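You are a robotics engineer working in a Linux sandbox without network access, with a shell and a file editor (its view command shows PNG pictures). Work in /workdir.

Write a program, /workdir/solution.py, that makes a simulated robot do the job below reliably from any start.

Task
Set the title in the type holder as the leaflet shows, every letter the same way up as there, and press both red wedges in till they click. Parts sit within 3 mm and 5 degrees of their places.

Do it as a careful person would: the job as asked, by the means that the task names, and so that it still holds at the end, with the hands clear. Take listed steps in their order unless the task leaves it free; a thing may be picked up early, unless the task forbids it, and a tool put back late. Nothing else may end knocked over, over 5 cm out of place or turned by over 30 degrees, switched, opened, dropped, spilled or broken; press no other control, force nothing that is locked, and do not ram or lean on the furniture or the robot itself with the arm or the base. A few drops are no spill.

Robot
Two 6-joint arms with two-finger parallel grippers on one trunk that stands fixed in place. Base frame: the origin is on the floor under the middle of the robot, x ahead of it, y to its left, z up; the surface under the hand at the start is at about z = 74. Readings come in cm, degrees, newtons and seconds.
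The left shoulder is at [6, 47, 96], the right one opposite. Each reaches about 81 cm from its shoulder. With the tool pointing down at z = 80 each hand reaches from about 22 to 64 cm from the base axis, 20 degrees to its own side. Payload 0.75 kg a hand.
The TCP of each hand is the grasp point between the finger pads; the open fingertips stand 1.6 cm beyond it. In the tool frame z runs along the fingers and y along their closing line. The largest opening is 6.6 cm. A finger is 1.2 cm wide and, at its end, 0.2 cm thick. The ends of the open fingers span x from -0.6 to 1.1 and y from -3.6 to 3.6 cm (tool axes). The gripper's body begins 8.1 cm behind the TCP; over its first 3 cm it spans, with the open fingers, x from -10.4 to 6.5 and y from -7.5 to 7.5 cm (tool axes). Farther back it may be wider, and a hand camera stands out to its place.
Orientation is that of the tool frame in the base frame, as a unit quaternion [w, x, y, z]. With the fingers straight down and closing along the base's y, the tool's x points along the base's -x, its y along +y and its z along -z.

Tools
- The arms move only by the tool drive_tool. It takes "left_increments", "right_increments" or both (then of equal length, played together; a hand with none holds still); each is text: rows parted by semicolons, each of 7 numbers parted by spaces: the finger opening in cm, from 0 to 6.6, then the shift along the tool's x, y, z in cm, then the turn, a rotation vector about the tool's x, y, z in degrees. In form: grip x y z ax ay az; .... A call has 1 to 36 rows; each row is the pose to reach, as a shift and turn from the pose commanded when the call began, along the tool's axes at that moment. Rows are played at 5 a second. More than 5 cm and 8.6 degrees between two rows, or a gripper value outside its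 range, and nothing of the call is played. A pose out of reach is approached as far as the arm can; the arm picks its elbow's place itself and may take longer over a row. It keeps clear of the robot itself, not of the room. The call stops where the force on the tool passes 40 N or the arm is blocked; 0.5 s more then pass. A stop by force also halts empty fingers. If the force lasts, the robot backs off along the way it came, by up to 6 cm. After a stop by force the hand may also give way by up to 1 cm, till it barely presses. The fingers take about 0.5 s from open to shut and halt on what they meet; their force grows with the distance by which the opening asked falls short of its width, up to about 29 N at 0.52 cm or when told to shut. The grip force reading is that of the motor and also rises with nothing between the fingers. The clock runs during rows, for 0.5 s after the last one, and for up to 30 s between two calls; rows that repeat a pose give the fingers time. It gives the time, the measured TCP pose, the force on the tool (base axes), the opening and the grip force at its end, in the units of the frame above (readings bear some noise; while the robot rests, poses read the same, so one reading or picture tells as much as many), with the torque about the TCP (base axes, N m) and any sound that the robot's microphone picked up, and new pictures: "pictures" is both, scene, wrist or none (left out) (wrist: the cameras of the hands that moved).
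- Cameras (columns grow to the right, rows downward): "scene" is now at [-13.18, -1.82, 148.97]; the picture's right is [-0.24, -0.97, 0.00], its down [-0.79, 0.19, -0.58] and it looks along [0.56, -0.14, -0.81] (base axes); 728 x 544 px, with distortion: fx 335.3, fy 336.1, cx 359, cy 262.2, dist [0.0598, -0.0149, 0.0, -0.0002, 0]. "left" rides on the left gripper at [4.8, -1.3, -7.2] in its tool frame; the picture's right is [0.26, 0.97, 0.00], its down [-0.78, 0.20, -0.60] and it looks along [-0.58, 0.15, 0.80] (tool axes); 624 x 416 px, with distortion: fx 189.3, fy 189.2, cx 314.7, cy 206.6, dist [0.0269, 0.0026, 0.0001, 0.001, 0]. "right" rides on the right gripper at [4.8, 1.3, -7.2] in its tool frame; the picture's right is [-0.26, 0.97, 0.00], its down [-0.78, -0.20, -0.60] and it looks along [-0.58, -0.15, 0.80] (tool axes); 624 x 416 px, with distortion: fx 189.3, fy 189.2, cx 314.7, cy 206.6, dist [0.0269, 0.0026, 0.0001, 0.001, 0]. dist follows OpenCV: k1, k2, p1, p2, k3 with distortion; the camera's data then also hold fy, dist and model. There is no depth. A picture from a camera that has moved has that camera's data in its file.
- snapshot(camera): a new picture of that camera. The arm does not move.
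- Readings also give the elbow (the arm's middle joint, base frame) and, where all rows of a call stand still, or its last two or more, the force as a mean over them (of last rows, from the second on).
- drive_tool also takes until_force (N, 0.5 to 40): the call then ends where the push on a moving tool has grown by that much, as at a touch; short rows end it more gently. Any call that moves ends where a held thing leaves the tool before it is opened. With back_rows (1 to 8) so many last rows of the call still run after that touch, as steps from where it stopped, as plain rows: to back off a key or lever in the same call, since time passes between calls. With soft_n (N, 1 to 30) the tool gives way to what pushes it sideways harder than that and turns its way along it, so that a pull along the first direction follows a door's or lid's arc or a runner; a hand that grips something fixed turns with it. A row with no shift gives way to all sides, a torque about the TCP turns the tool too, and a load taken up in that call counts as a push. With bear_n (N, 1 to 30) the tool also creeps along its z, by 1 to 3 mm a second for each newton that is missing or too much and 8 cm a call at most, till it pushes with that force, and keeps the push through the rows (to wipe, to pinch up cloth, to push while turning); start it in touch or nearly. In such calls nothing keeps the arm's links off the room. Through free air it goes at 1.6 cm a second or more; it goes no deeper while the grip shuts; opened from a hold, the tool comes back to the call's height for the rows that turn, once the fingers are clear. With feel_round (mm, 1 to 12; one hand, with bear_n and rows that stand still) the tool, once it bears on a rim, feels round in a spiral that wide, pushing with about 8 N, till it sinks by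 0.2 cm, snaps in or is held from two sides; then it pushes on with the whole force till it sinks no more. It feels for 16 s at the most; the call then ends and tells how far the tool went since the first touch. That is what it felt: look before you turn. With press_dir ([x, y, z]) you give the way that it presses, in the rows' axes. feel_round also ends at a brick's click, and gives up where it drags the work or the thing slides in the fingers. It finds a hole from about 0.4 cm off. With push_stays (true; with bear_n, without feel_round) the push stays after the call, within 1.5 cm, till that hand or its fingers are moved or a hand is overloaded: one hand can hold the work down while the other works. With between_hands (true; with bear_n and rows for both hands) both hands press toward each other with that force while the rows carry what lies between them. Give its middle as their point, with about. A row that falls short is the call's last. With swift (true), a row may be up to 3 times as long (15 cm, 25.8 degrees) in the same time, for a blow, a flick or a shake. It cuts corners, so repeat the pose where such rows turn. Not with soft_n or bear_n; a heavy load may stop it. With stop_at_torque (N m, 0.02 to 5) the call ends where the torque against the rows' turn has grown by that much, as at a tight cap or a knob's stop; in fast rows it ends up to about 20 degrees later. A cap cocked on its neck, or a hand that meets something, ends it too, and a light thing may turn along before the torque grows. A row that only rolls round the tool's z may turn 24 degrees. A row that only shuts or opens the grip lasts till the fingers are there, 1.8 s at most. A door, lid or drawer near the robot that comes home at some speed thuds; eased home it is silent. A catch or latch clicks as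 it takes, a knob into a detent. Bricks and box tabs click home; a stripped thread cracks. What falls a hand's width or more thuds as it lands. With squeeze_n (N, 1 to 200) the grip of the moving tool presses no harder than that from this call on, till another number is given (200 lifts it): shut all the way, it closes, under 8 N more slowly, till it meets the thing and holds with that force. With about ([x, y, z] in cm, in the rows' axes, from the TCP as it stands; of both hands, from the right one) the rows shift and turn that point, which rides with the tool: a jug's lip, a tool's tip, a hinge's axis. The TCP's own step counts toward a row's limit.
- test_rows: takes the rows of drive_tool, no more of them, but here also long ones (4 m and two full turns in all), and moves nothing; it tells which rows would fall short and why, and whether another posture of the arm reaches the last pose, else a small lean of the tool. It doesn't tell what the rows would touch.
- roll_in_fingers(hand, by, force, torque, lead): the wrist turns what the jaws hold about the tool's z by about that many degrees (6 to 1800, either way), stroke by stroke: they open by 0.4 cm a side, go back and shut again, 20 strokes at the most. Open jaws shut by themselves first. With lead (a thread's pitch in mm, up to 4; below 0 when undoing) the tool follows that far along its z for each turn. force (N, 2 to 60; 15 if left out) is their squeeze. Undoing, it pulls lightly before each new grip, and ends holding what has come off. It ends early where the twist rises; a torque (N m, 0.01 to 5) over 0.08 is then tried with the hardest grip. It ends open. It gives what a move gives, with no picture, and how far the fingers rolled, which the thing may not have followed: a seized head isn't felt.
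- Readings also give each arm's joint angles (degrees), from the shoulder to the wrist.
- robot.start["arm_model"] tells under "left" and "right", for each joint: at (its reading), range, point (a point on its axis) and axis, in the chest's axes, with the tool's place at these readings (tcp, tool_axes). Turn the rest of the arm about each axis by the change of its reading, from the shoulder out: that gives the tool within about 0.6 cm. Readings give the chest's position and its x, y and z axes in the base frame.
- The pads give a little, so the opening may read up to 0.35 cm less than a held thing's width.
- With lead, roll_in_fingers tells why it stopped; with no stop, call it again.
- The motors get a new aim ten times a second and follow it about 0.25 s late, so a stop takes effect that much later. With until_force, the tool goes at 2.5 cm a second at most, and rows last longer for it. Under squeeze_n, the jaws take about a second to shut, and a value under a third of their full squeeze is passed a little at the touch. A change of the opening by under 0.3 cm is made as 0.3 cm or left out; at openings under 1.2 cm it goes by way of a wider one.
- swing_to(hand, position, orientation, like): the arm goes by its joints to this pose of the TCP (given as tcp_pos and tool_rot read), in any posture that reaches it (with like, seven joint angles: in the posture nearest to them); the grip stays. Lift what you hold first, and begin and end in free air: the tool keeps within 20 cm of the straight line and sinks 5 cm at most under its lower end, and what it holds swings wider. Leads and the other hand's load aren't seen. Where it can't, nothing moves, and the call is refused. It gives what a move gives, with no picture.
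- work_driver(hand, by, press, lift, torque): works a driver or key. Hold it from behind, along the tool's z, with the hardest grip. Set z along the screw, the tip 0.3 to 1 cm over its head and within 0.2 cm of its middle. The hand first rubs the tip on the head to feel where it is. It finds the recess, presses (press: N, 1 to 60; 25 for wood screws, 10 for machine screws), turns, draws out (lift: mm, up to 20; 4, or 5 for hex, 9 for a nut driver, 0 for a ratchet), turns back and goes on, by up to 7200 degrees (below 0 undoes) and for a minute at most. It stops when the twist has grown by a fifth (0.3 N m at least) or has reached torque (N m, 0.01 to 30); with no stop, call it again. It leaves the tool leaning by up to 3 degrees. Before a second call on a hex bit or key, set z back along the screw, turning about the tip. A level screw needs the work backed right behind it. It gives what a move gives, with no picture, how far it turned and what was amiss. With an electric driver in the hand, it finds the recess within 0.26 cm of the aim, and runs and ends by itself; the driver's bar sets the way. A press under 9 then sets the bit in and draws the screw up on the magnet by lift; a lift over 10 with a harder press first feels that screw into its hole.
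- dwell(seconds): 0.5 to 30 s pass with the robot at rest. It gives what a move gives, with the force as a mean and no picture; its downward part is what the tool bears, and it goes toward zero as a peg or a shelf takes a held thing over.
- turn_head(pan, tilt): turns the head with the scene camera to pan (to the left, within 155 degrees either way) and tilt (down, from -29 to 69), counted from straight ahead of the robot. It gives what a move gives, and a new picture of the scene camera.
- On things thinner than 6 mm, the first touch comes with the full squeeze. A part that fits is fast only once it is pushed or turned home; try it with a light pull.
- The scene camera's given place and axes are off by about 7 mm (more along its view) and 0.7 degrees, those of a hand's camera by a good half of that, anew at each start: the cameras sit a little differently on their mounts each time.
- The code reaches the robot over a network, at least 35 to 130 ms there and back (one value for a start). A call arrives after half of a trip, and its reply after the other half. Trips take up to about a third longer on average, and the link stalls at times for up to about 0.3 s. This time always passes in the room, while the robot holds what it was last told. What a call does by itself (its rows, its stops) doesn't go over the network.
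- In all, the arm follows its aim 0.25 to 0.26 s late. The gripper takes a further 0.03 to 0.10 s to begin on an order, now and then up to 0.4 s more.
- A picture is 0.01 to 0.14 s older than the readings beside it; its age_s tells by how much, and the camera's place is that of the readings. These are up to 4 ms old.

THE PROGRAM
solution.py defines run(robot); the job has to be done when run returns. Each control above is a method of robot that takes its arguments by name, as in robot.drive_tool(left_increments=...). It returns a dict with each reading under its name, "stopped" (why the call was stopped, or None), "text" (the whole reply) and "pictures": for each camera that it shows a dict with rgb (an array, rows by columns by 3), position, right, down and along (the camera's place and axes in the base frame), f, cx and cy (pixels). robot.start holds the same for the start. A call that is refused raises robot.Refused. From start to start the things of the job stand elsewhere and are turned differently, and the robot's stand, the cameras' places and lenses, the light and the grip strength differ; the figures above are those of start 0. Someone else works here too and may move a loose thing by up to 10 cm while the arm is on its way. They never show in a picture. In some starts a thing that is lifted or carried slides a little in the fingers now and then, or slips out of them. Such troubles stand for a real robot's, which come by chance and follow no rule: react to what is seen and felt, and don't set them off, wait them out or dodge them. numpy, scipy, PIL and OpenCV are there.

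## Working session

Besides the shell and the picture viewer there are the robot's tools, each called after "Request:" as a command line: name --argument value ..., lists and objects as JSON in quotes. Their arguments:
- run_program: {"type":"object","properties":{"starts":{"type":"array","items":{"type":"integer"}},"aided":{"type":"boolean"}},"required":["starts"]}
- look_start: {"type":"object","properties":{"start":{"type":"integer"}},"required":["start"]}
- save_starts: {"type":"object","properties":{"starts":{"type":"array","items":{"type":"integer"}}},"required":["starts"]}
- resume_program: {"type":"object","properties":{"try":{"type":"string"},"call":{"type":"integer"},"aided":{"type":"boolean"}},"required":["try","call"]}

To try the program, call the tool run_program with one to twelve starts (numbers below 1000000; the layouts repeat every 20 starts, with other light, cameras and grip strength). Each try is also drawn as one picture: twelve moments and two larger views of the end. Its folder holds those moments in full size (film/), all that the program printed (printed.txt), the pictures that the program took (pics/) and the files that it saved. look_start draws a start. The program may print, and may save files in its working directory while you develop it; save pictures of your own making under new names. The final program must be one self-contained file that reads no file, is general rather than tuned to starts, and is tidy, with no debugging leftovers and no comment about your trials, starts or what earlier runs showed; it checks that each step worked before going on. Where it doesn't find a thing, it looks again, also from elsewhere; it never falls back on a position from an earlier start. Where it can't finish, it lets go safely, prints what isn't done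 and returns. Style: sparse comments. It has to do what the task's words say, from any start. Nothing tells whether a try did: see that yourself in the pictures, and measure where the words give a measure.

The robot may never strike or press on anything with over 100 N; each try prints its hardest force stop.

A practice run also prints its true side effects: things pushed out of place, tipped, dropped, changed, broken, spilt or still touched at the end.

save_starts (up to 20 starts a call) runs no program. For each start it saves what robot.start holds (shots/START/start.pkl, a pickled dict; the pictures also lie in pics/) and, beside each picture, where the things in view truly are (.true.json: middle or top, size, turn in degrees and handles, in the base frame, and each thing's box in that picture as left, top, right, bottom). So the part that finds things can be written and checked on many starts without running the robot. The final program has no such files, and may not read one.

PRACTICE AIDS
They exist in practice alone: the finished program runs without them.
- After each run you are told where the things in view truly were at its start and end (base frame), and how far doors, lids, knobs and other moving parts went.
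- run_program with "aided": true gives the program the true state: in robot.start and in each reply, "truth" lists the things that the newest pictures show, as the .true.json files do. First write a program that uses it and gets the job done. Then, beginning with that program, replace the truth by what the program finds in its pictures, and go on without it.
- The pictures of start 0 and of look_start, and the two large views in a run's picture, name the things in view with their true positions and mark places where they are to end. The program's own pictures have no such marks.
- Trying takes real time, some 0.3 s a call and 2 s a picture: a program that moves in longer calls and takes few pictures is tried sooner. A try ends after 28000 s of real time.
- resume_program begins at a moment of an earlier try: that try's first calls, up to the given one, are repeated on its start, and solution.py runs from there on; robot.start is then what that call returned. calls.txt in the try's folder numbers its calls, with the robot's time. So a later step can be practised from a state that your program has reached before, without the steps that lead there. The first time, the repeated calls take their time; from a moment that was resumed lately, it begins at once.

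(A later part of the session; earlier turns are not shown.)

```bash
cd /workdir && cat src/c_shapes.py src/d_arm.py
```

```text
# ---------------------------------------------------------------- shapes

def face(corners, outward, shade):
    corners = np.array(corners, float)
    normal = np.cross(corners, np.roll(corners, -1, 0)).sum(0)
    return corners, normal / norm(normal) * np.sign(normal @ outward), shade


def rect(x0, x1, y0, y1, z):
    return np.array([[x0, y0, z], [x1, y0, z], [x1, y1, z], [x0, y1, z]], float)


def slab(x, y, z):
    return rect(-x, x, -y, y, z)


def walls(low, high, shade, outward=1):
    middle = low.mean(0)
    quads = [np.array([low[i - 1], low[i], high[i], high[i - 1]]) for i in range(len(low))]
    return [face(q, outward * (q.mean(0) - middle) * [1, 1, 0], (shade, i)) for i, q in enumerate(quads)]


# The holder's frame lies on the table under its middle; x points to the handle, y to the wedges.
FLOOR, RIM, ROW_X, ROW_HALF, END = 0.92, 2.0, 2.19, 1.31, 6.385


def holder_faces():
    lip, wide, long = 0.12, 4.49, 7.5
    faces = walls(slab(4.76, 9, 0), slab(4.76, 9, FLOOR), 'out') + [face(slab(4.76, 9, FLOOR), UP, 'plate')]
    ring = np.radians(np.arange(0, 360, 36))
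    faces += [face(np.c_[x + 0.39 * np.cos(ring), y + 0.39 * np.sin(ring), 0 * ring + FLOOR + 0.18], UP, 'screw')
              for x in (-3.6, 3.6) for y in (-8.29, 8.29)]
    for x in (-ROW_X, ROW_X):
        bottom = slab(ROW_HALF, END, FLOOR) + [x, 0, 0]
        faces += [face(bottom, UP, 'floor')] + walls(bottom, bottom + [0, 0, RIM - lip - FLOOR], 'in', -1)
    faces += walls(slab(wide, long, FLOOR), slab(wide, long, RIM), 'out')
    for s in (-1, 1):
        faces.append(face([(-wide, s * END, RIM - lip), (wide, s * END, RIM - lip),
                           (wide, s * (END + lip), RIM), (-wide, s * (END + lip), RIM)], UP, ('end lip', s)))
    for s in (-1, 1):
        for x in (s * ROW_HALF - ROW_X, s * ROW_HALF + ROW_X):
            faces.append(face([(x, -END, RIM - lip), (x, END, RIM - lip),
                               (x + s * lip, END, RIM), (x + s * lip, -END, RIM)], UP, ('side lip', s)))
    faces.append(face(slab(ROW_X - ROW_HALF - lip, END, RIM), UP, 'top'))
    for s in (-1, 1):
        faces.append(face(rect(s * (ROW_X + ROW_HALF + lip), s * wide, -END, END, RIM), UP, 'top'))
        faces.append(face(rect(-wide, wide, s * (END + lip), s * long, RIM), UP, 'top'))
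    return faces


HOLDER = holder_faces()

# Convex pieces of a finger in tool axes, with y counted outward from the pad.
TIP = np.array([0.32, 0, 1.6])
FINGER = [np.array([(-0.17, 0.01, 1.6), (0.81, 0.01, 1.6), (-0.17, 0.19, 1.6), (0.81, 0.19, 1.6),
                    (-2.69, 0.72, -5.4), (-2.59, 0.72, -5.8), (-2.29, 0.72, -6.0), (-2.69, 1.5, -5.4),
                    (2.02, 1.86, -4.3), (2.02, 2.75, -4.3)]),
          np.array([(1.67 + 1.07 * np.cos(a), y, 1.07 * np.sin(a) - 5.01)
                    for a in np.radians([80, 55, 30, 5, -20, -45, -70, 180]) for y in (1.86, 2.65)])]
FINGER_ROOT = np.array([(x, y, z) for x, inner in ((-1.8, 0.7), (2.2, 1.3)) for y in (inner, 3.2) for z in (-5.6, -8)])

# Outermost points of the gripper's body and of the housing on its back.
HAND = np.array([(x, y, z) for x in (-3, 3) for y in (-7.5, 0, 7.5) for z in (-8.1, -12)]
                + [(x, y, z) for x, z in ((-10.4, -9.6), (-9, -13), (-6.5, -8.6), (6.5, -8.1)) for y in (-2.2, 2.2)])


def both_fingers(pieces, gap):
    return [(piece + [0, gap / 2, 0]) * [1, s, 1] for piece in pieces for s in (-1, 1)]


# A part's frame lies under its middle and has the holder's axes when the part is set the right way up.
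WIDTH = {'P': 1.7, 'O': 2.2, 'C': 2.0, 'K': 1.9, 'E': 1.6, 'T': 1.8, 'M': 2.4, 'spacer': 1.3, 'wedge': 1.4}
LETTERS = 'POCKETM'
HEIGHT = {**dict.fromkeys(LETTERS, 2.3), 'spacer': 1.9, 'wedge': 3.3}
SYMMETRIC = ('O', 'spacer', 'wedge')
DEPTH, HEAD, GALLEY = 2.5, (2.17, 1.17), (10.5, 6.0, 0.8)


def arc(x, y, rx, ry, first, last):
    t = np.radians(np.linspace(first, last, abs(last - first) // 22 + 2))
    return np.c_[x + rx * np.sin(t), y + ry * np.cos(t)]


def ribbon(line, cap):
    line = np.array(line, float)
    along = np.diff(line, axis=0)
    along /= norm(along, axis=1, keepdims=True)
    line[0] -= cap * along[0]
    line[-1] += cap * along[-1]
    side = (np.vstack([along[:1], along]) + np.vstack([along, along[-1:]]))[:, ::-1] * [1, -1]
    side *= 0.33 / (side ** 2).sum(1, keepdims=True)
    return np.vstack([line + side, (line - side)[::-1]])


def glyph(kind):
    """Outlines of the strokes; x is up and y the reading direction, so they look mirrored from above."""
    a, b, r = WIDTH[kind] / 2 - 0.27, 0.77, 0.445
    stem, top = [(-b, -a), (b, -a)], [(b, -a), (b, a)]
    strokes = {'P': [stem, [(b, -a), *arc(b - r, a - r, r, r, 90, -90), (b - 2 * r, -a)]],
               'O': [arc(0, 0, b, a, 0, 360)],
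               'C': [arc(0, 0, b, a, 45, 315)],
               'K': [stem, [(-0.15, -a), (b, a)], [(0.03, 0.3 - a), (-b, a)]],
               'E': [stem, top, [(-b, -a), (-b, a)], [(0, -a), (0, a - 0.09)]],
               'T': [top, [(b, 0), (-b, 0)]],
               'M': [stem, [(-b, a), (b, a)], [(b, -a), (-0.4, 0)], [(b, a), (-0.4, 0)]]}[kind]
    return [ribbon(line, 0 if kind == 'O' else 0.13) for line in strokes]


def part_faces(kind):
    x, y, top = DEPTH / 2, WIDTH[kind] / 2, HEIGHT[kind]
    if kind == 'spacer':
        return walls(slab(x, y, 0), slab(x, y, top), 'side') + [face(slab(x, y, top), UP, 'top')]
    if kind == 'wedge':
        hx, hy = HEAD[0] / 2, HEAD[1] / 2
        crown = slab(hx - 0.125, hy - 0.125, top)
        return (walls(slab(x, 0.34, 0), slab(x, y, 0.53), 'taper') + walls(slab(x, y, 0.53), slab(x, y, 1.3), 'side')
                + [face(slab(x, y, 1.3), UP, 'step')] + walls(slab(hx, hy, 1.3), slab(hx, hy, top - 0.125), 'head')
                + walls(slab(hx, hy, top - 0.125), crown, 'bevel') + [face(crown, UP, 'top')])
    faces = walls(slab(x, y, 0), slab(x, y, 2.11), 'side')
    faces += [face(slab(x + 0.03, y + 0.03, 2.11), UP, 'rim'), face(slab(x - 0.055, y - 0.055, 2.11), UP, 'top')]
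    return faces + [face(np.c_[line, np.full(len(line), z)], UP, shade)
                    for z, shade in ((2.17, 'flank'), (top, 'glyph')) for line in glyph(kind)]


FACES = {kind: part_faces(kind) for kind in WIDTH}
BOX = {kind: np.vstack([slab(DEPTH / 2, WIDTH[kind] / 2, z) for z in (0, HEIGHT[kind])]) for kind in WIDTH}


# ---------------------------------------------------------------- arms

class Trouble(Exception):
    """A step did not work."""


class Dropped(Trouble):
    """The part has left the fingers."""


class Calibration:
    """Kalman filter over the holder's pose and, for each arm, joint offsets, sag and camera mount."""
    PART = {'left': slice(6, 24), 'right': slice(24, 42)}

    def __init__(self):
        arm = [1.0, 1.2, 1.5, 2, 2.5, 3] + [0.01, 0.4, 0.4, 0.4, 0.4, 0.01] + [0.04, 0.04, 0.08, 0.2, 0.2, 0.1]
        self.x = np.zeros(42)
        self.P = spread(1.5, 1.5, 0.5, 0.05, 0.05, 3, *arm, *arm)
        self.origin = np.eye(4)

    def holder(self):
        return self.origin @ twist(self.x[:6])

    def linearise(self, view):
        """The holder as this view should see it, and how that depends on the state."""
        arm = view.arm
        tool, J = arm.chain.forward(view.q + arm.offsets(view.q))
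        X = inv(tool @ arm.mount()) @ self.holder()
        to_tool = np.kron(np.eye(2), tool[:3, :3].T)
        joints = -adjoint(inv(arm.mount() @ X)) @ to_tool @ J
        A = np.eye(6, 42)
        A[:, self.PART[arm.side]] = np.hstack([joints, joints * arm.chain.levers(view.q), -adjoint(inv(X))])
        return X, A, 0.06 ** 2 * joints @ joints.T

    def doubt(self, view):
        _, A, noise = self.linearise(view)
        return A @ self.P @ A.T + 4 * noise + spread(0.08, 0.08, 0.08, 0.2, 0.2, 0.2)

    def learn(self, view, T, info):
        seen, before = inv(view.camera) @ T, self.x.copy()
        blur_of_fit = 6 * inv(info + 1e-3 * np.eye(6)) + spread(0.02, 0.02, 0.04, 0.15, 0.15, 0.05)
        self.P[6:, 6:] += np.kron(np.eye(2), spread(*[0.03] * 6, *[0] * 12))
        for _ in range(3):
            X, A, noise = self.linearise(view)
            gain = self.P @ A.T @ inv(A @ self.P @ A.T + noise + blur_of_fit)
            self.x = before + gain @ (untwist(inv(X) @ seen) + A @ (self.x - before))
        self.P -= gain @ A @ self.P
        view.camera, view.tool = view.arm.camera_at(view.q), view.arm.tool_at(view.q)
        return view.camera @ seen


class Arm:
    """Moves the true tool in the holder's frame: the commands make up for joint offsets, droop and friction."""
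    STIFFNESS = np.array([2, 4.3, 4, 0.96, 1.1, 0.25])  # N m a degree

    def __init__(self, robot, side, calibration):
        self.robot, self.side, self.calibration = robot, side, calibration
        self.sign = 1 if side == 'left' else -1
        self.chain = Chain(robot.start, side)
        self.absorb(robot.start)
        self.command = self.reading
        self.grip, self.load, self.clicks = min(self.gap, 6.6), None, 0
        self.nominal_mount = self.base_mount = inv(self.reading) @ View(robot.start['pictures'][side]).camera
        # Per joint: reading - command = lag . (1, lever, -direction of travel)
        self.lag = np.array([[0, 0, 0.25], [-0.6, 1.05, 0.78], [0.2, 0.3, 0.48],
                             [0, 0.8, 0.16], [0, 0.2, 0.1], [0, 0, 0.3]])
        self.lag_doubt = np.array([spread(0.2, 0.1, 0.15)] * 6)

    def absorb(self, reply):
        self.reply = reply
        w, x, y, z = reply[self.side + '_tool_rot']
        self.reading = pose(reply[self.side + '_tcp_pos'], Rotation.from_quat([x, y, z, w]).as_rotvec(degrees=True))
        self.q = self.chain.inverse(self.reading, np.array(reply[self.side + '_joint angles'])[Chain.JOINTS])[0]
        self.gap = reply[self.side + '_finger_gap']
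        self.force = np.array(reply[self.side + '_ft_force'], float)

    def offsets(self, q):
        x = self.calibration.x[Calibration.PART[self.side]]
        return x[:6] + x[6:12] * self.chain.levers(q)

    def mount(self):
        return self.base_mount @ twist(self.calibration.x[Calibration.PART[self.side]][12:])

    def tool_at(self, q):
        return inv(self.calibration.holder()) @ self.chain.forward(q + self.offsets(q))[0]

    def camera_at(self, q):
        return self.tool_at(q) @ self.mount()

    def tool(self):
        return self.tool_at(self.q)

    def joints_for(self, T, near=None):
        q, miss = self.chain.inverse(self.calibration.holder() @ T, near)
        return q - self.offsets(q), miss

    def strain(self, T):
        """How awkward a pose is for this arm; infinite out of reach."""
        if not 24 < norm(self.chain.wrist(self.calibration.holder() @ T)) < 60.3:
            return np.inf
        q, miss = self.joints_for(T)
        room = np.minimum(q - self.chain.limits[:, 0], self.chain.limits[:, 1] - q)
        if miss > 0.05 or q[2] < 28 or room.min() < 1 or room[5] < 12 or q[4] < 12 or abs(q[3]) > 100:
            return np.inf
        return max(0, 7 - room[1]) / 3 + max(0, 30 - q[4]) / 10 + max(0, 35 - room[5]) / 30

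    def lag_terms(self, q, direction):
        return np.c_[np.ones(6), self.chain.levers(q), -direction]

    def drive(self, poses, grips, picture=False, **options):
        rows = [' '.join('%.4f' % v for v in (grip, *untwist(inv(self.command) @ T))) for T, grip in zip(poses, grips)]
        if picture:
            options['pictures'] = 'wrist'
        self.absorb(self.robot.drive_tool(**{self.side + '_increments': ';'.join(rows)}, **options))
        self.grip = grips[-1]
        whole = not self.reply['stopped'] and 'out of reach' not in self.reply['text']
        self.command = poses[-1] if whole else self.reading
        heard = [line for line in self.reply['text'].splitlines() if line.startswith('heard')]
        self.clicks += any('snap' in line or 'click' in line for line in heard)
        if not whole or heard: say('   !!', self.reply['time_s'], heard, self.reply['stopped'], [l for l in self.reply['text'].split('\n') if 'reach' in l])  # DBG
        if self.load is not None and self.gap < self.load - 0.8:
            raise Dropped('a part slipped out of the fingers')
        return whole

    def line(self, *goals, speed=3.0):
        """Joint path along straight lines through the goals; speed in cm a row."""
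        here, path = self.tool(), [self.q]
        for goal in goals:
            shift, turn = goal[:3, 3] - here[:3, 3], untwist(inv(here) @ goal)[3:]
            for s in ease(max(norm(shift) / speed, norm(turn) / 6.5)):
                path.append(self.joints_for(pose(s * shift) @ here @ pose(turn=s * turn), path[-1])[0])
            here = goal
        return path[1:]

    def sweep(self, q, goal, speed=3.0):
        """Joint path that turns the joints evenly and changes the tool's height evenly."""
        start, end, path = self.tool_at(q), self.joints_for(goal)[0], []
        for s in ease(max(norm((goal - start)[:3, 3]) / speed, np.abs(end - q).max() / 7)):
            between = q + s * (end - q)
            T = self.tool_at(between)
            T[2, 3] = start[2, 3] + s * (goal[2, 3] - start[2, 3])
            path.append(self.joints_for(T, between)[0])
        return path

    def follow(self, path, grip=None, hold=1, touching=False, picture=False, **options):
        """Plays a joint path. False if it was cut short."""
        grip, before, goal = self.grip if grip is None else grip, self.q, path[-1]
        directions = np.clip(np.diff([self.q] + path, axis=0) / 0.03, -1, 1)
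        directions = [directions[0], *directions, *[directions[-1]] * hold]
        commands = self.evened([self.aim(q, d) for q, d in zip([self.q] + path + [goal] * hold, directions)])
        whole = True
        while commands and whole:
            count = 36 if len(commands) <= 36 else 30
            batch, commands = commands[:count], commands[count:]
            whole = self.drive(batch, [grip] * len(batch), picture and not commands, **options)
        if whole and not touching:
            self.learn_lag(goal, directions[-1], norm(goal - before))
        G = self.tool_at(goal); say('   mv', self.side[0], 't%.0f' % self.reply['time_s'], G[:3, 3], 'err', (self.tool() - G)[:3, 3], '%.1f' % norm(untwist(inv(self.tool()) @ G)[3:]), 'F', self.reply[self.side + '_ft_force'], 'g', self.gap)  # DBG
        return whole

    def move(self, *goals, speed=3.0, **options):
        return self.follow(self.line(*goals, speed=speed), **options)

    def aim(self, q, direction):
        """The command that brings the joints to q when they arrive in this direction."""
        command = q - (self.lag_terms(q, direction) * self.lag).sum(1)
        command[2] = max(command[2], 19)
        return self.chain.forward(command)[0]

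    def evened(self, commands):
        """Splits rows that are longer than a row may be."""
        rows = [self.command]
        for T in commands:
            last, step = rows[-1], untwist(inv(rows[-1]) @ T)
            n = int(max(norm(step[:3]) / 4.8, norm(step[3:]) / 8.3)) + 1
            rows += [last @ twist(step * i / n) for i in range(1, n + 1)]
        return rows[1:]

    def learn_lag(self, goal, direction, travel):
        for j, terms in enumerate(self.lag_terms(goal, direction)):
            P = self.lag_doubt[j]
            P += spread(0.02 + 0.002 * min(travel, 60), 0, 0.01)
            if abs(direction[j]) == 1:
                gain = P @ terms / (terms @ P @ terms + 0.05 ** 2)
                self.lag[j] += gain * np.clip(self.q[j] - goal[j], -0.6, 0.6)
                P -= np.outer(gain, terms @ P)

    def nudged(self, command, shift):
        """The command with the wrist, which has little friction, turned for the level part of a shift.

        Also returns the height that is still to be made up by the arm.
        """
        length = self.chain.hand_length
        rest, x, y = np.linalg.solve(np.c_[UP, self.tool()[:3, :2]], shift)
        turn = np.degrees(np.clip([-y, x, 0], -0.6, 0.6) / (length + 2))
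        return command @ pose((0, 0, -length), turn) @ pose((0, 0, length)), rest

    def glide(self, *commands, rows=2, **options):
        poses = [self.command]
        for command in commands:
            last, step = poses[-1], untwist(inv(poses[-1]) @ command)
            poses += [last @ twist(step * (i + 1) / rows) for i in range(rows)]
        return self.drive(poses[1:] + poses[-1:], [self.grip] * len(poses), **options)

    def creep(self, shift, **options):
        """Carries a descent on by a small shift; returns how far it fell short in height."""
        here = self.tool()
        command, rest = self.nudged(self.command, shift)
        self.glide(lifted(command, min(rest, 0)), rows=int(norm(shift) / 0.35) + 1, **options)
        say('   creep', shift, 'err', (self.tool() - here)[:3, 3] - shift, 'F', self.force)  # DBG
        return (self.tool() - here)[2, 3] - shift[2]

    def wiggle(self, shift):
        self.glide(self.nudged(self.command, shift)[0], self.nudged(self.command, -shift)[0], self.command, rows=3)

    def bear_down(self, newtons, shift):
        """Adds to a straight downward push, while the wrist makes a small level shift."""
        torques = np.degrees(self.chain.forward(self.q)[1][2]) / 100 * -newtons
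        q = self.chain.inverse(self.command, self.q)[0] + torques / self.STIFFNESS
        return self.glide(self.nudged(self.chain.forward(q)[0], shift)[0])

    def relax(self, grip, **options):
        """Takes the push out of the joints, then sets the fingers."""
        rows, self.load = self.evened([self.aim(self.q, np.zeros(6))] * 2), None
        return self.drive(rows + rows[-1:] * 2, [self.grip] * len(rows) + [grip] * 2, **options)

    def swing(self, T):
        q = self.joints_for(T)[0]
        self.command = self.chain.forward(q)[0]
        x, y, z, w = Rotation.from_matrix(self.command[:3, :3]).as_quat().tolist()
        self.absorb(self.robot.swing_to(hand=self.side, position=self.command[:3, 3].tolist(),
                                        orientation=[w, x, y, z], like=np.insert(q, 2, 0).tolist()))

    def fingers(self, grip, rows=2, **options):
        return self.drive([self.command] * rows, [grip] * rows, **options)

    def look(self):
        if self.side not in (self.reply.get('pictures') or {}):
            self.absorb(self.robot.snapshot(camera=self.side))
        view = View(self.reply['pictures'][self.side])
        view.arm, view.q, view.gap, view.whole = self, self.q, self.gap, view.free.copy()
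        view.camera, view.tool = self.camera_at(self.q), self.tool()
        for piece in both_fingers([FINGER[0], np.vstack([FINGER[0][4:], FINGER[1], FINGER_ROOT])], self.gap):
            view.hide(view.free, inv(self.mount()), piece)
        view.tag = getattr(self, 'tag', ''); SHOTS.append(dict(side=self.side, reply=self.reply, q=self.q, camera=view.camera, tool=view.tool, mount=self.mount(), holder=self.calibration.holder(), tag=getattr(self, 'tag', '')))  # DBG
        return view


def finger_outline(view):
    """Sub-pixel points where the dark fingers stand against a light background."""
    grey = view.img.mean(2)
    light = np.percentile(grey[280:400, 290:335], 80)
    dark = np.median(grey[view.free < view.whole])
    blobs = ndimage.label(grey < (light + dark) / 2)[0]
    mask = np.isin(blobs, blobs[-20][blobs[-20] > 0]).astype(np.uint8)
    contours = cv2.findContours(mask, cv2.RETR_EXTERNAL, cv2.CHAIN_APPROX_NONE)[0]
    if not contours:
        return np.zeros((0, 2))
    points = np.vstack(contours)[:, 0]
    normals = np.stack([cv2.Sobel(blur(grey, 1), -1, *d)[points[:, 1], points[:, 0]] for d in ((1, 0), (0, 1))], 1)
    normals /= norm(normals, axis=1, keepdims=True) + 1e-9
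    across = points[:, None] + np.arange(-3, 3.1, 0.25)[:, None] * normals[:, None]
    profile = ndimage.map_coordinates(grey, across.T[::-1], order=1, mode='nearest').T
    inside, outside = profile[:, :2].mean(1), profile[:, -2:].mean(1)
    shift = 3.125 - 0.25 * (profile - inside[:, None]).sum(1) / (outside - inside + 1e-6)
    u, v = (points - view.K[:2, 2]).T
    near_tips = (np.abs(u) < 90) & (v < 30)
    good = (outside > 0.85 * light) & (np.abs(shift) < 1.5) & (np.abs(u) < 250) & (v < 180)
    return (points + shift[:, None] * normals)[good & (near_tips | (np.arange(len(u)) % 6 == 0))]


def calibrate_mount(arm):
    """Finds where the camera sits on the hand from the outline of the fingers at three openings."""
    shots = []
    for grip in (6.6, 4.2, 2.5):
        arm.fingers(grip, picture=True)
        view = arm.look()
        shots.append((view, finger_outline(view)))
    if min(len(points) for _, points in shots) < 60:
        return False

    def misfit(x):
        rows = []
        for view, points in shots:
            distances = []
            for piece in both_fingers(FINGER, view.gap):
                hull = view.outline(inv(arm.nominal_mount @ twist(x)), piece)
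                normals = (np.roll(hull, -1, 0) - hull)[:, ::-1] * [1, -1]
                normals /= norm(normals, axis=1, keepdims=True) + 1e-9
                distances.append((points @ normals.T - (hull * normals).sum(1)).max(1))
            rows.append(np.min(distances, 0))
        return np.concatenate(rows)

    x, trust = np.zeros(6), inv(spread(*[0.15] * 6))
    for scale in np.repeat([10, 3, 1, 0.5], 6):
        rest = misfit(x)
        J = np.stack([(misfit(x + d) - rest) / 0.005 for d in 0.005 * np.eye(6)], 1)
        weighted = J.T / (1 + (rest / scale) ** 2)
        x -= np.linalg.solve(weighted @ J + trust, weighted @ rest + trust @ x)
    agreeing = np.mean(np.abs(misfit(x)) < 0.6)
    say('mount', arm.side, x, '%.2f' % agreeing, len(rest))  # DBG
    if agreeing > 0.55:
        arm.base_mount = arm.nominal_mount @ twist(x)
    return agreeing > 0.55
```

```bash
cd /workdir && cat src/e_find.py src/f_table.py
```

```text
# ---------------------------------------------------------------- finding things

def seek_holder(view, near, reach, turns):
    """Best match of the holder's top view around a guess: (score, pose)."""
    step, half = 0.25, np.array([11.5, 10.5])
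    x, y = np.meshgrid(*(np.arange(-round(h / step), round(h / step) + 1) * step for h in half), indexing='ij')
    template = np.zeros((*x.shape, 2), np.float32)
    template[(x > 4.7) & (np.abs(y) < 0.8)] = -0.9, 0.8
    template[(np.abs(x) < 4.76) & (np.abs(y) < 9)] = -0.6, -0.9
    template[(np.abs(np.abs(x) - ROW_X) < ROW_HALF) & (np.abs(y) < END)] = -0.85, -0.9
    cut = int(5 / step)
    template, best = blur(template, 0.8)[cut:], (-1, near)
    for turn in turns:
        plane = near @ flat(0, 0, 1.6, turn)
        img, seen = view.rectify(plane, half + reach, step)
        score = correlate(tone(img)[cut:], seen[cut:], template)
        i, j = np.unravel_index(score.argmax(), score.shape)
        if score[i, j] > best[0]:
            best = score[i, j], plane @ pose((i * step - reach, j * step - reach, -1.6))
    return best


class Part:
    def __init__(self, kind, T, score=0.0):
        self.kind, self.pose, self.score = kind, T, score

    def __repr__(self): return '%s(%.1f %.1f %.2f %.0f q%.2f)' % (self.kind, *self.pose[:3, 3], yaw_of(self.pose), self.score)  # DBG

    def apart(self, T):
        return norm((self.pose - T)[:2, 3])


def top_templates(kinds):
    """Top views of the kinds at every turn on a 0.1 cm grid, as masks and zero-mean unit patterns."""
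    def paint(polygons, turn):
        canvas = np.zeros((4 * 39, 4 * 39), np.uint8)
        for polygon in polygons:
            points = polygon[:, :2] @ flat(0, 0, 0, turn)[:2, :2].T * 40 + 77.5
            cv2.fillPoly(canvas, [np.round(points[:, ::-1]).astype(np.int32)], 1)
        return cv2.resize(canvas.astype(np.float32), (39, 39), interpolation=cv2.INTER_AREA)

    names, masks, patterns = [], [], []
    for kind in kinds:
        half = np.array(HEAD if kind == 'wedge' else (DEPTH, WIDTH[kind])) / 2
        shape, window = (glyph(kind), half + 0.03) if kind in LETTERS else ([slab(*half, 0)], half + 0.45)
        for turn in range(0, 180 if kind in SYMMETRIC else 360, 10):
            mask = paint([slab(*np.maximum(window, [0, 1]), 0)], turn).ravel()
            pattern = blur(paint(shape, turn), 0.8).ravel()
            pattern -= pattern @ mask / mask.sum()
            names.append((kind, turn))
            masks.append(mask)
            patterns.append(mask * pattern / np.sqrt(mask @ pattern ** 2))
    return names, np.array(masks), np.array(patterns)


TEMPLATES = {kinds[0]: top_templates(kinds) for kinds in (LETTERS, ['spacer'], ['wedge'])}


def cue_for(family, img, seen):
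    """The picture that tells this family of parts best, and a map of where one may be."""
    r, g, b = np.moveaxis(np.log(img + 8), -1, 0)
    feature = {'spacer': b - r + 0.3 * g, 'wedge': 1.5 * r - g - 0.2 * b}.get(family, g)
    feature = np.where(seen > 0, feature, np.median(feature[seen > 0])).astype(np.float32)
    if family in LETTERS:
        strokes = cv2.morphologyEx(feature, cv2.MORPH_TOPHAT, cv2.getStructuringElement(cv2.MORPH_ELLIPSE, (8, 8)))
        return feature, blur(strokes, 6.5)[..., 0] / 0.11
    blob = (blur(feature, 4) - blur(feature, 16))[..., 0]
    return feature, blob / 0.1 if family == 'spacer' else blob / 0.2 * (blur(r - g, 3)[..., 0] > 0.55)


def refine(view, kind, T, doubt, free=None, coarse=True):
    T, _, match = fit(view, FACES[kind], T, doubt, free, levels=(2, 2, 2) * coarse + (1,) * 5)
    return Part(kind, T, match)


def find_parts(view, centre, reach, support, allowed=lambda x, y: True):
    """Upright parts within reach of a point; support(x, y) is the height that they stand on."""
    parts, eye = [], view.camera[:3, 3]
    for family, (names, masks, patterns) in TEMPLATES.items():
        plane = pose((*centre[:2], support(*centre[:2]) + HEIGHT[family]))
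        img, seen = view.rectify(plane, (reach + 2.6, reach + 2.6), 0.1)
        if seen.sum() < 500:
            continue
        feature, cue = cue_for(family, img, seen)
        peaks = (cue > 1) & (cue == ndimage.maximum_filter(cue, 19)) & (ndimage.uniform_filter(seen, 21) > 0.93)
        peaks = np.argwhere(peaks[25:-25, 25:-25]) + 25
        for i, j in sorted(peaks, key=lambda p: -cue[p[0], p[1]])[:14]:
            windows = np.lib.stride_tricks.sliding_window_view(feature[i - 25:i + 26, j - 25:j + 26], (39, 39))
            windows = windows.reshape(169, -1) - feature[i, j]
            variance = windows ** 2 @ masks.T - (windows @ masks.T) ** 2 / masks.sum(1)
            scores = windows @ patterns.T / np.sqrt(variance + 0.002 * masks.sum(1))
            shift, best = np.unravel_index(scores.argmax(), scores.shape)
            kind, turn = names[best]
            top = plane[:3, 3] + np.r_[np.add((i, j), divmod(shift, 13)) - 6 - len(seen) // 2, 0] * 0.1
            if scores.max() < 0.6 or not allowed(*top[:2]):
                continue
            z = support(*top[:2])
            top = eye + (top - eye) * (z + HEIGHT[kind] - eye[2]) / (top[2] - eye[2])
            turns = (0, 45, 90, 135) if kind == 'O' else (0,)
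            part = max((refine(view, kind, flat(*top[:2], z, turn + t), spread(0.3, 0.3, 0.25, 0.5, 0.5, 20))
                        for t in turns), key=lambda p: p.score)
            part.ncc = scores.max(); part.cue = cue[i, j]; part.zvis = part.pose[2, 3]  # DBG
            if part.score > 0.5 and scores.max() + part.score > 1.3:
                top = apply(part.pose, HEIGHT[kind] * UP)
                top += (top - eye) * 0.5 * (z - part.pose[2, 3]) / (top - eye)[2]
                yaw = yaw_of(part.pose)
                yaw = (yaw + 45) % 180 - 45 if kind in SYMMETRIC else yaw
                parts.append(Part(kind, flat(*top - HEIGHT[kind] * UP, yaw), (part.score + scores.max()) / 2))
    parts.sort(key=lambda p: -p.score)
    return [p for n, p in enumerate(parts) if all(p.apart(other.pose) > 1.2 for other in parts[:n])]


class Table:
    """What the head camera shows round the holder: the galleys, and how high the hand has to stay."""
    STEP, HALF = 0.5, np.array([36, 56])

    def __init__(self, view):
        self.galleys = self.seek_galleys(view)
        img, seen = view.rectify(np.eye(4), self.HALF, self.STEP)
        self.x, self.y = x, y = np.meshgrid(*(np.arange(-h, h + 0.1, self.STEP) for h in self.HALF), indexing='ij')
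        shades = blur(tone(img), 0.7)
        edges = np.hypot(cv2.Sobel(shades, -1, 1, 0), cv2.Sobel(shades, -1, 0, 1)).max(2) / 8 > 0.07
        self.off_holder = np.minimum(np.maximum(np.abs(x) - 4.8, np.abs(y) - 9), np.hypot(x - x.clip(0, 11), y) - 1)
        self.off_galleys = np.min([self.outside(g, x, y) for g in self.galleys] + [x * 0 + 99], 0)
        near_parts = np.min([self.outside(g, x - dx, y) for g in self.galleys for dx in (0, 2.5)] + [x * 0 + 99], 0)
        foreign = (edges | (seen == 0)) & (self.off_holder > 2.8) & (near_parts > 2)
        self.off_foreign = ndimage.distance_transform_edt(~foreign) * self.STEP
        backdrop = np.where(foreign & (x > 13), x, 99).min(0)
        self.floor = np.max([np.where(np.minimum(self.off_galleys, self.off_holder) < 2, 4.9, 3),
                             8.7 * (self.off_foreign < 2), 4 * (x + 1 - ndimage.minimum_filter1d(backdrop, 7))], 0)

    @staticmethod
    def outside(galley, x, y):
        u, v = np.tensordot(galley[:2, :2].T, [x - galley[0, 3], y - galley[1, 3]], 1)
        return np.maximum(np.abs(u) - GALLEY[0], np.abs(v) - GALLEY[1])

    def seek_galleys(self, view):
        template = np.zeros((51, 33, 2), np.float32)
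        template[4:-4, 4:-4] = -1, 0.5
        found, plane = [], pose((0, 0, GALLEY[2]))
        for turn in range(-90, 90, 4):
            img, seen = view.rectify(plane @ flat(0, 0, 0, turn), (48, 48), self.STEP)
            score = correlate(tone(img), seen, blur(template, 0.7))
            for i, j in np.argwhere((score > 0.6) & (score == ndimage.maximum_filter(score, 15))):
                shift = (np.array([i, j]) + [25, 16]) * self.STEP - 48
                found.append((score[i, j], flat(0, 0, 0, turn) @ pose((*shift, 0))))
        galleys = []
        for _, T in sorted(found, key=lambda f: -f[0]):
            if 12 < norm(T[:2, 3]) < 40 and all(norm((T - g)[:2, 3]) > 11 for g in galleys):
                galleys.append(T)
                say('galley', '%.2f' % _, T[:2, 3], '%.0f' % yaw_of(T))  # DBG
        return galleys[:2]

    def at(self, layer, x, y):
        return ndimage.map_coordinates(layer, (np.array([x, y]).reshape(2, -1) + self.HALF[:, None]) / self.STEP,
                                       order=0, mode='nearest')

    def support(self, x, y):
        if abs(x) < 4.8 and abs(y) < 9:
            return FLOOR
        return GALLEY[2] if self.at(self.off_galleys, x, y)[0] < 0 else 0.0

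    def headroom(self, tool):
        x, y, z = apply(tool, HAND).T
        return (z - self.at(self.floor, x, y)).min()
```

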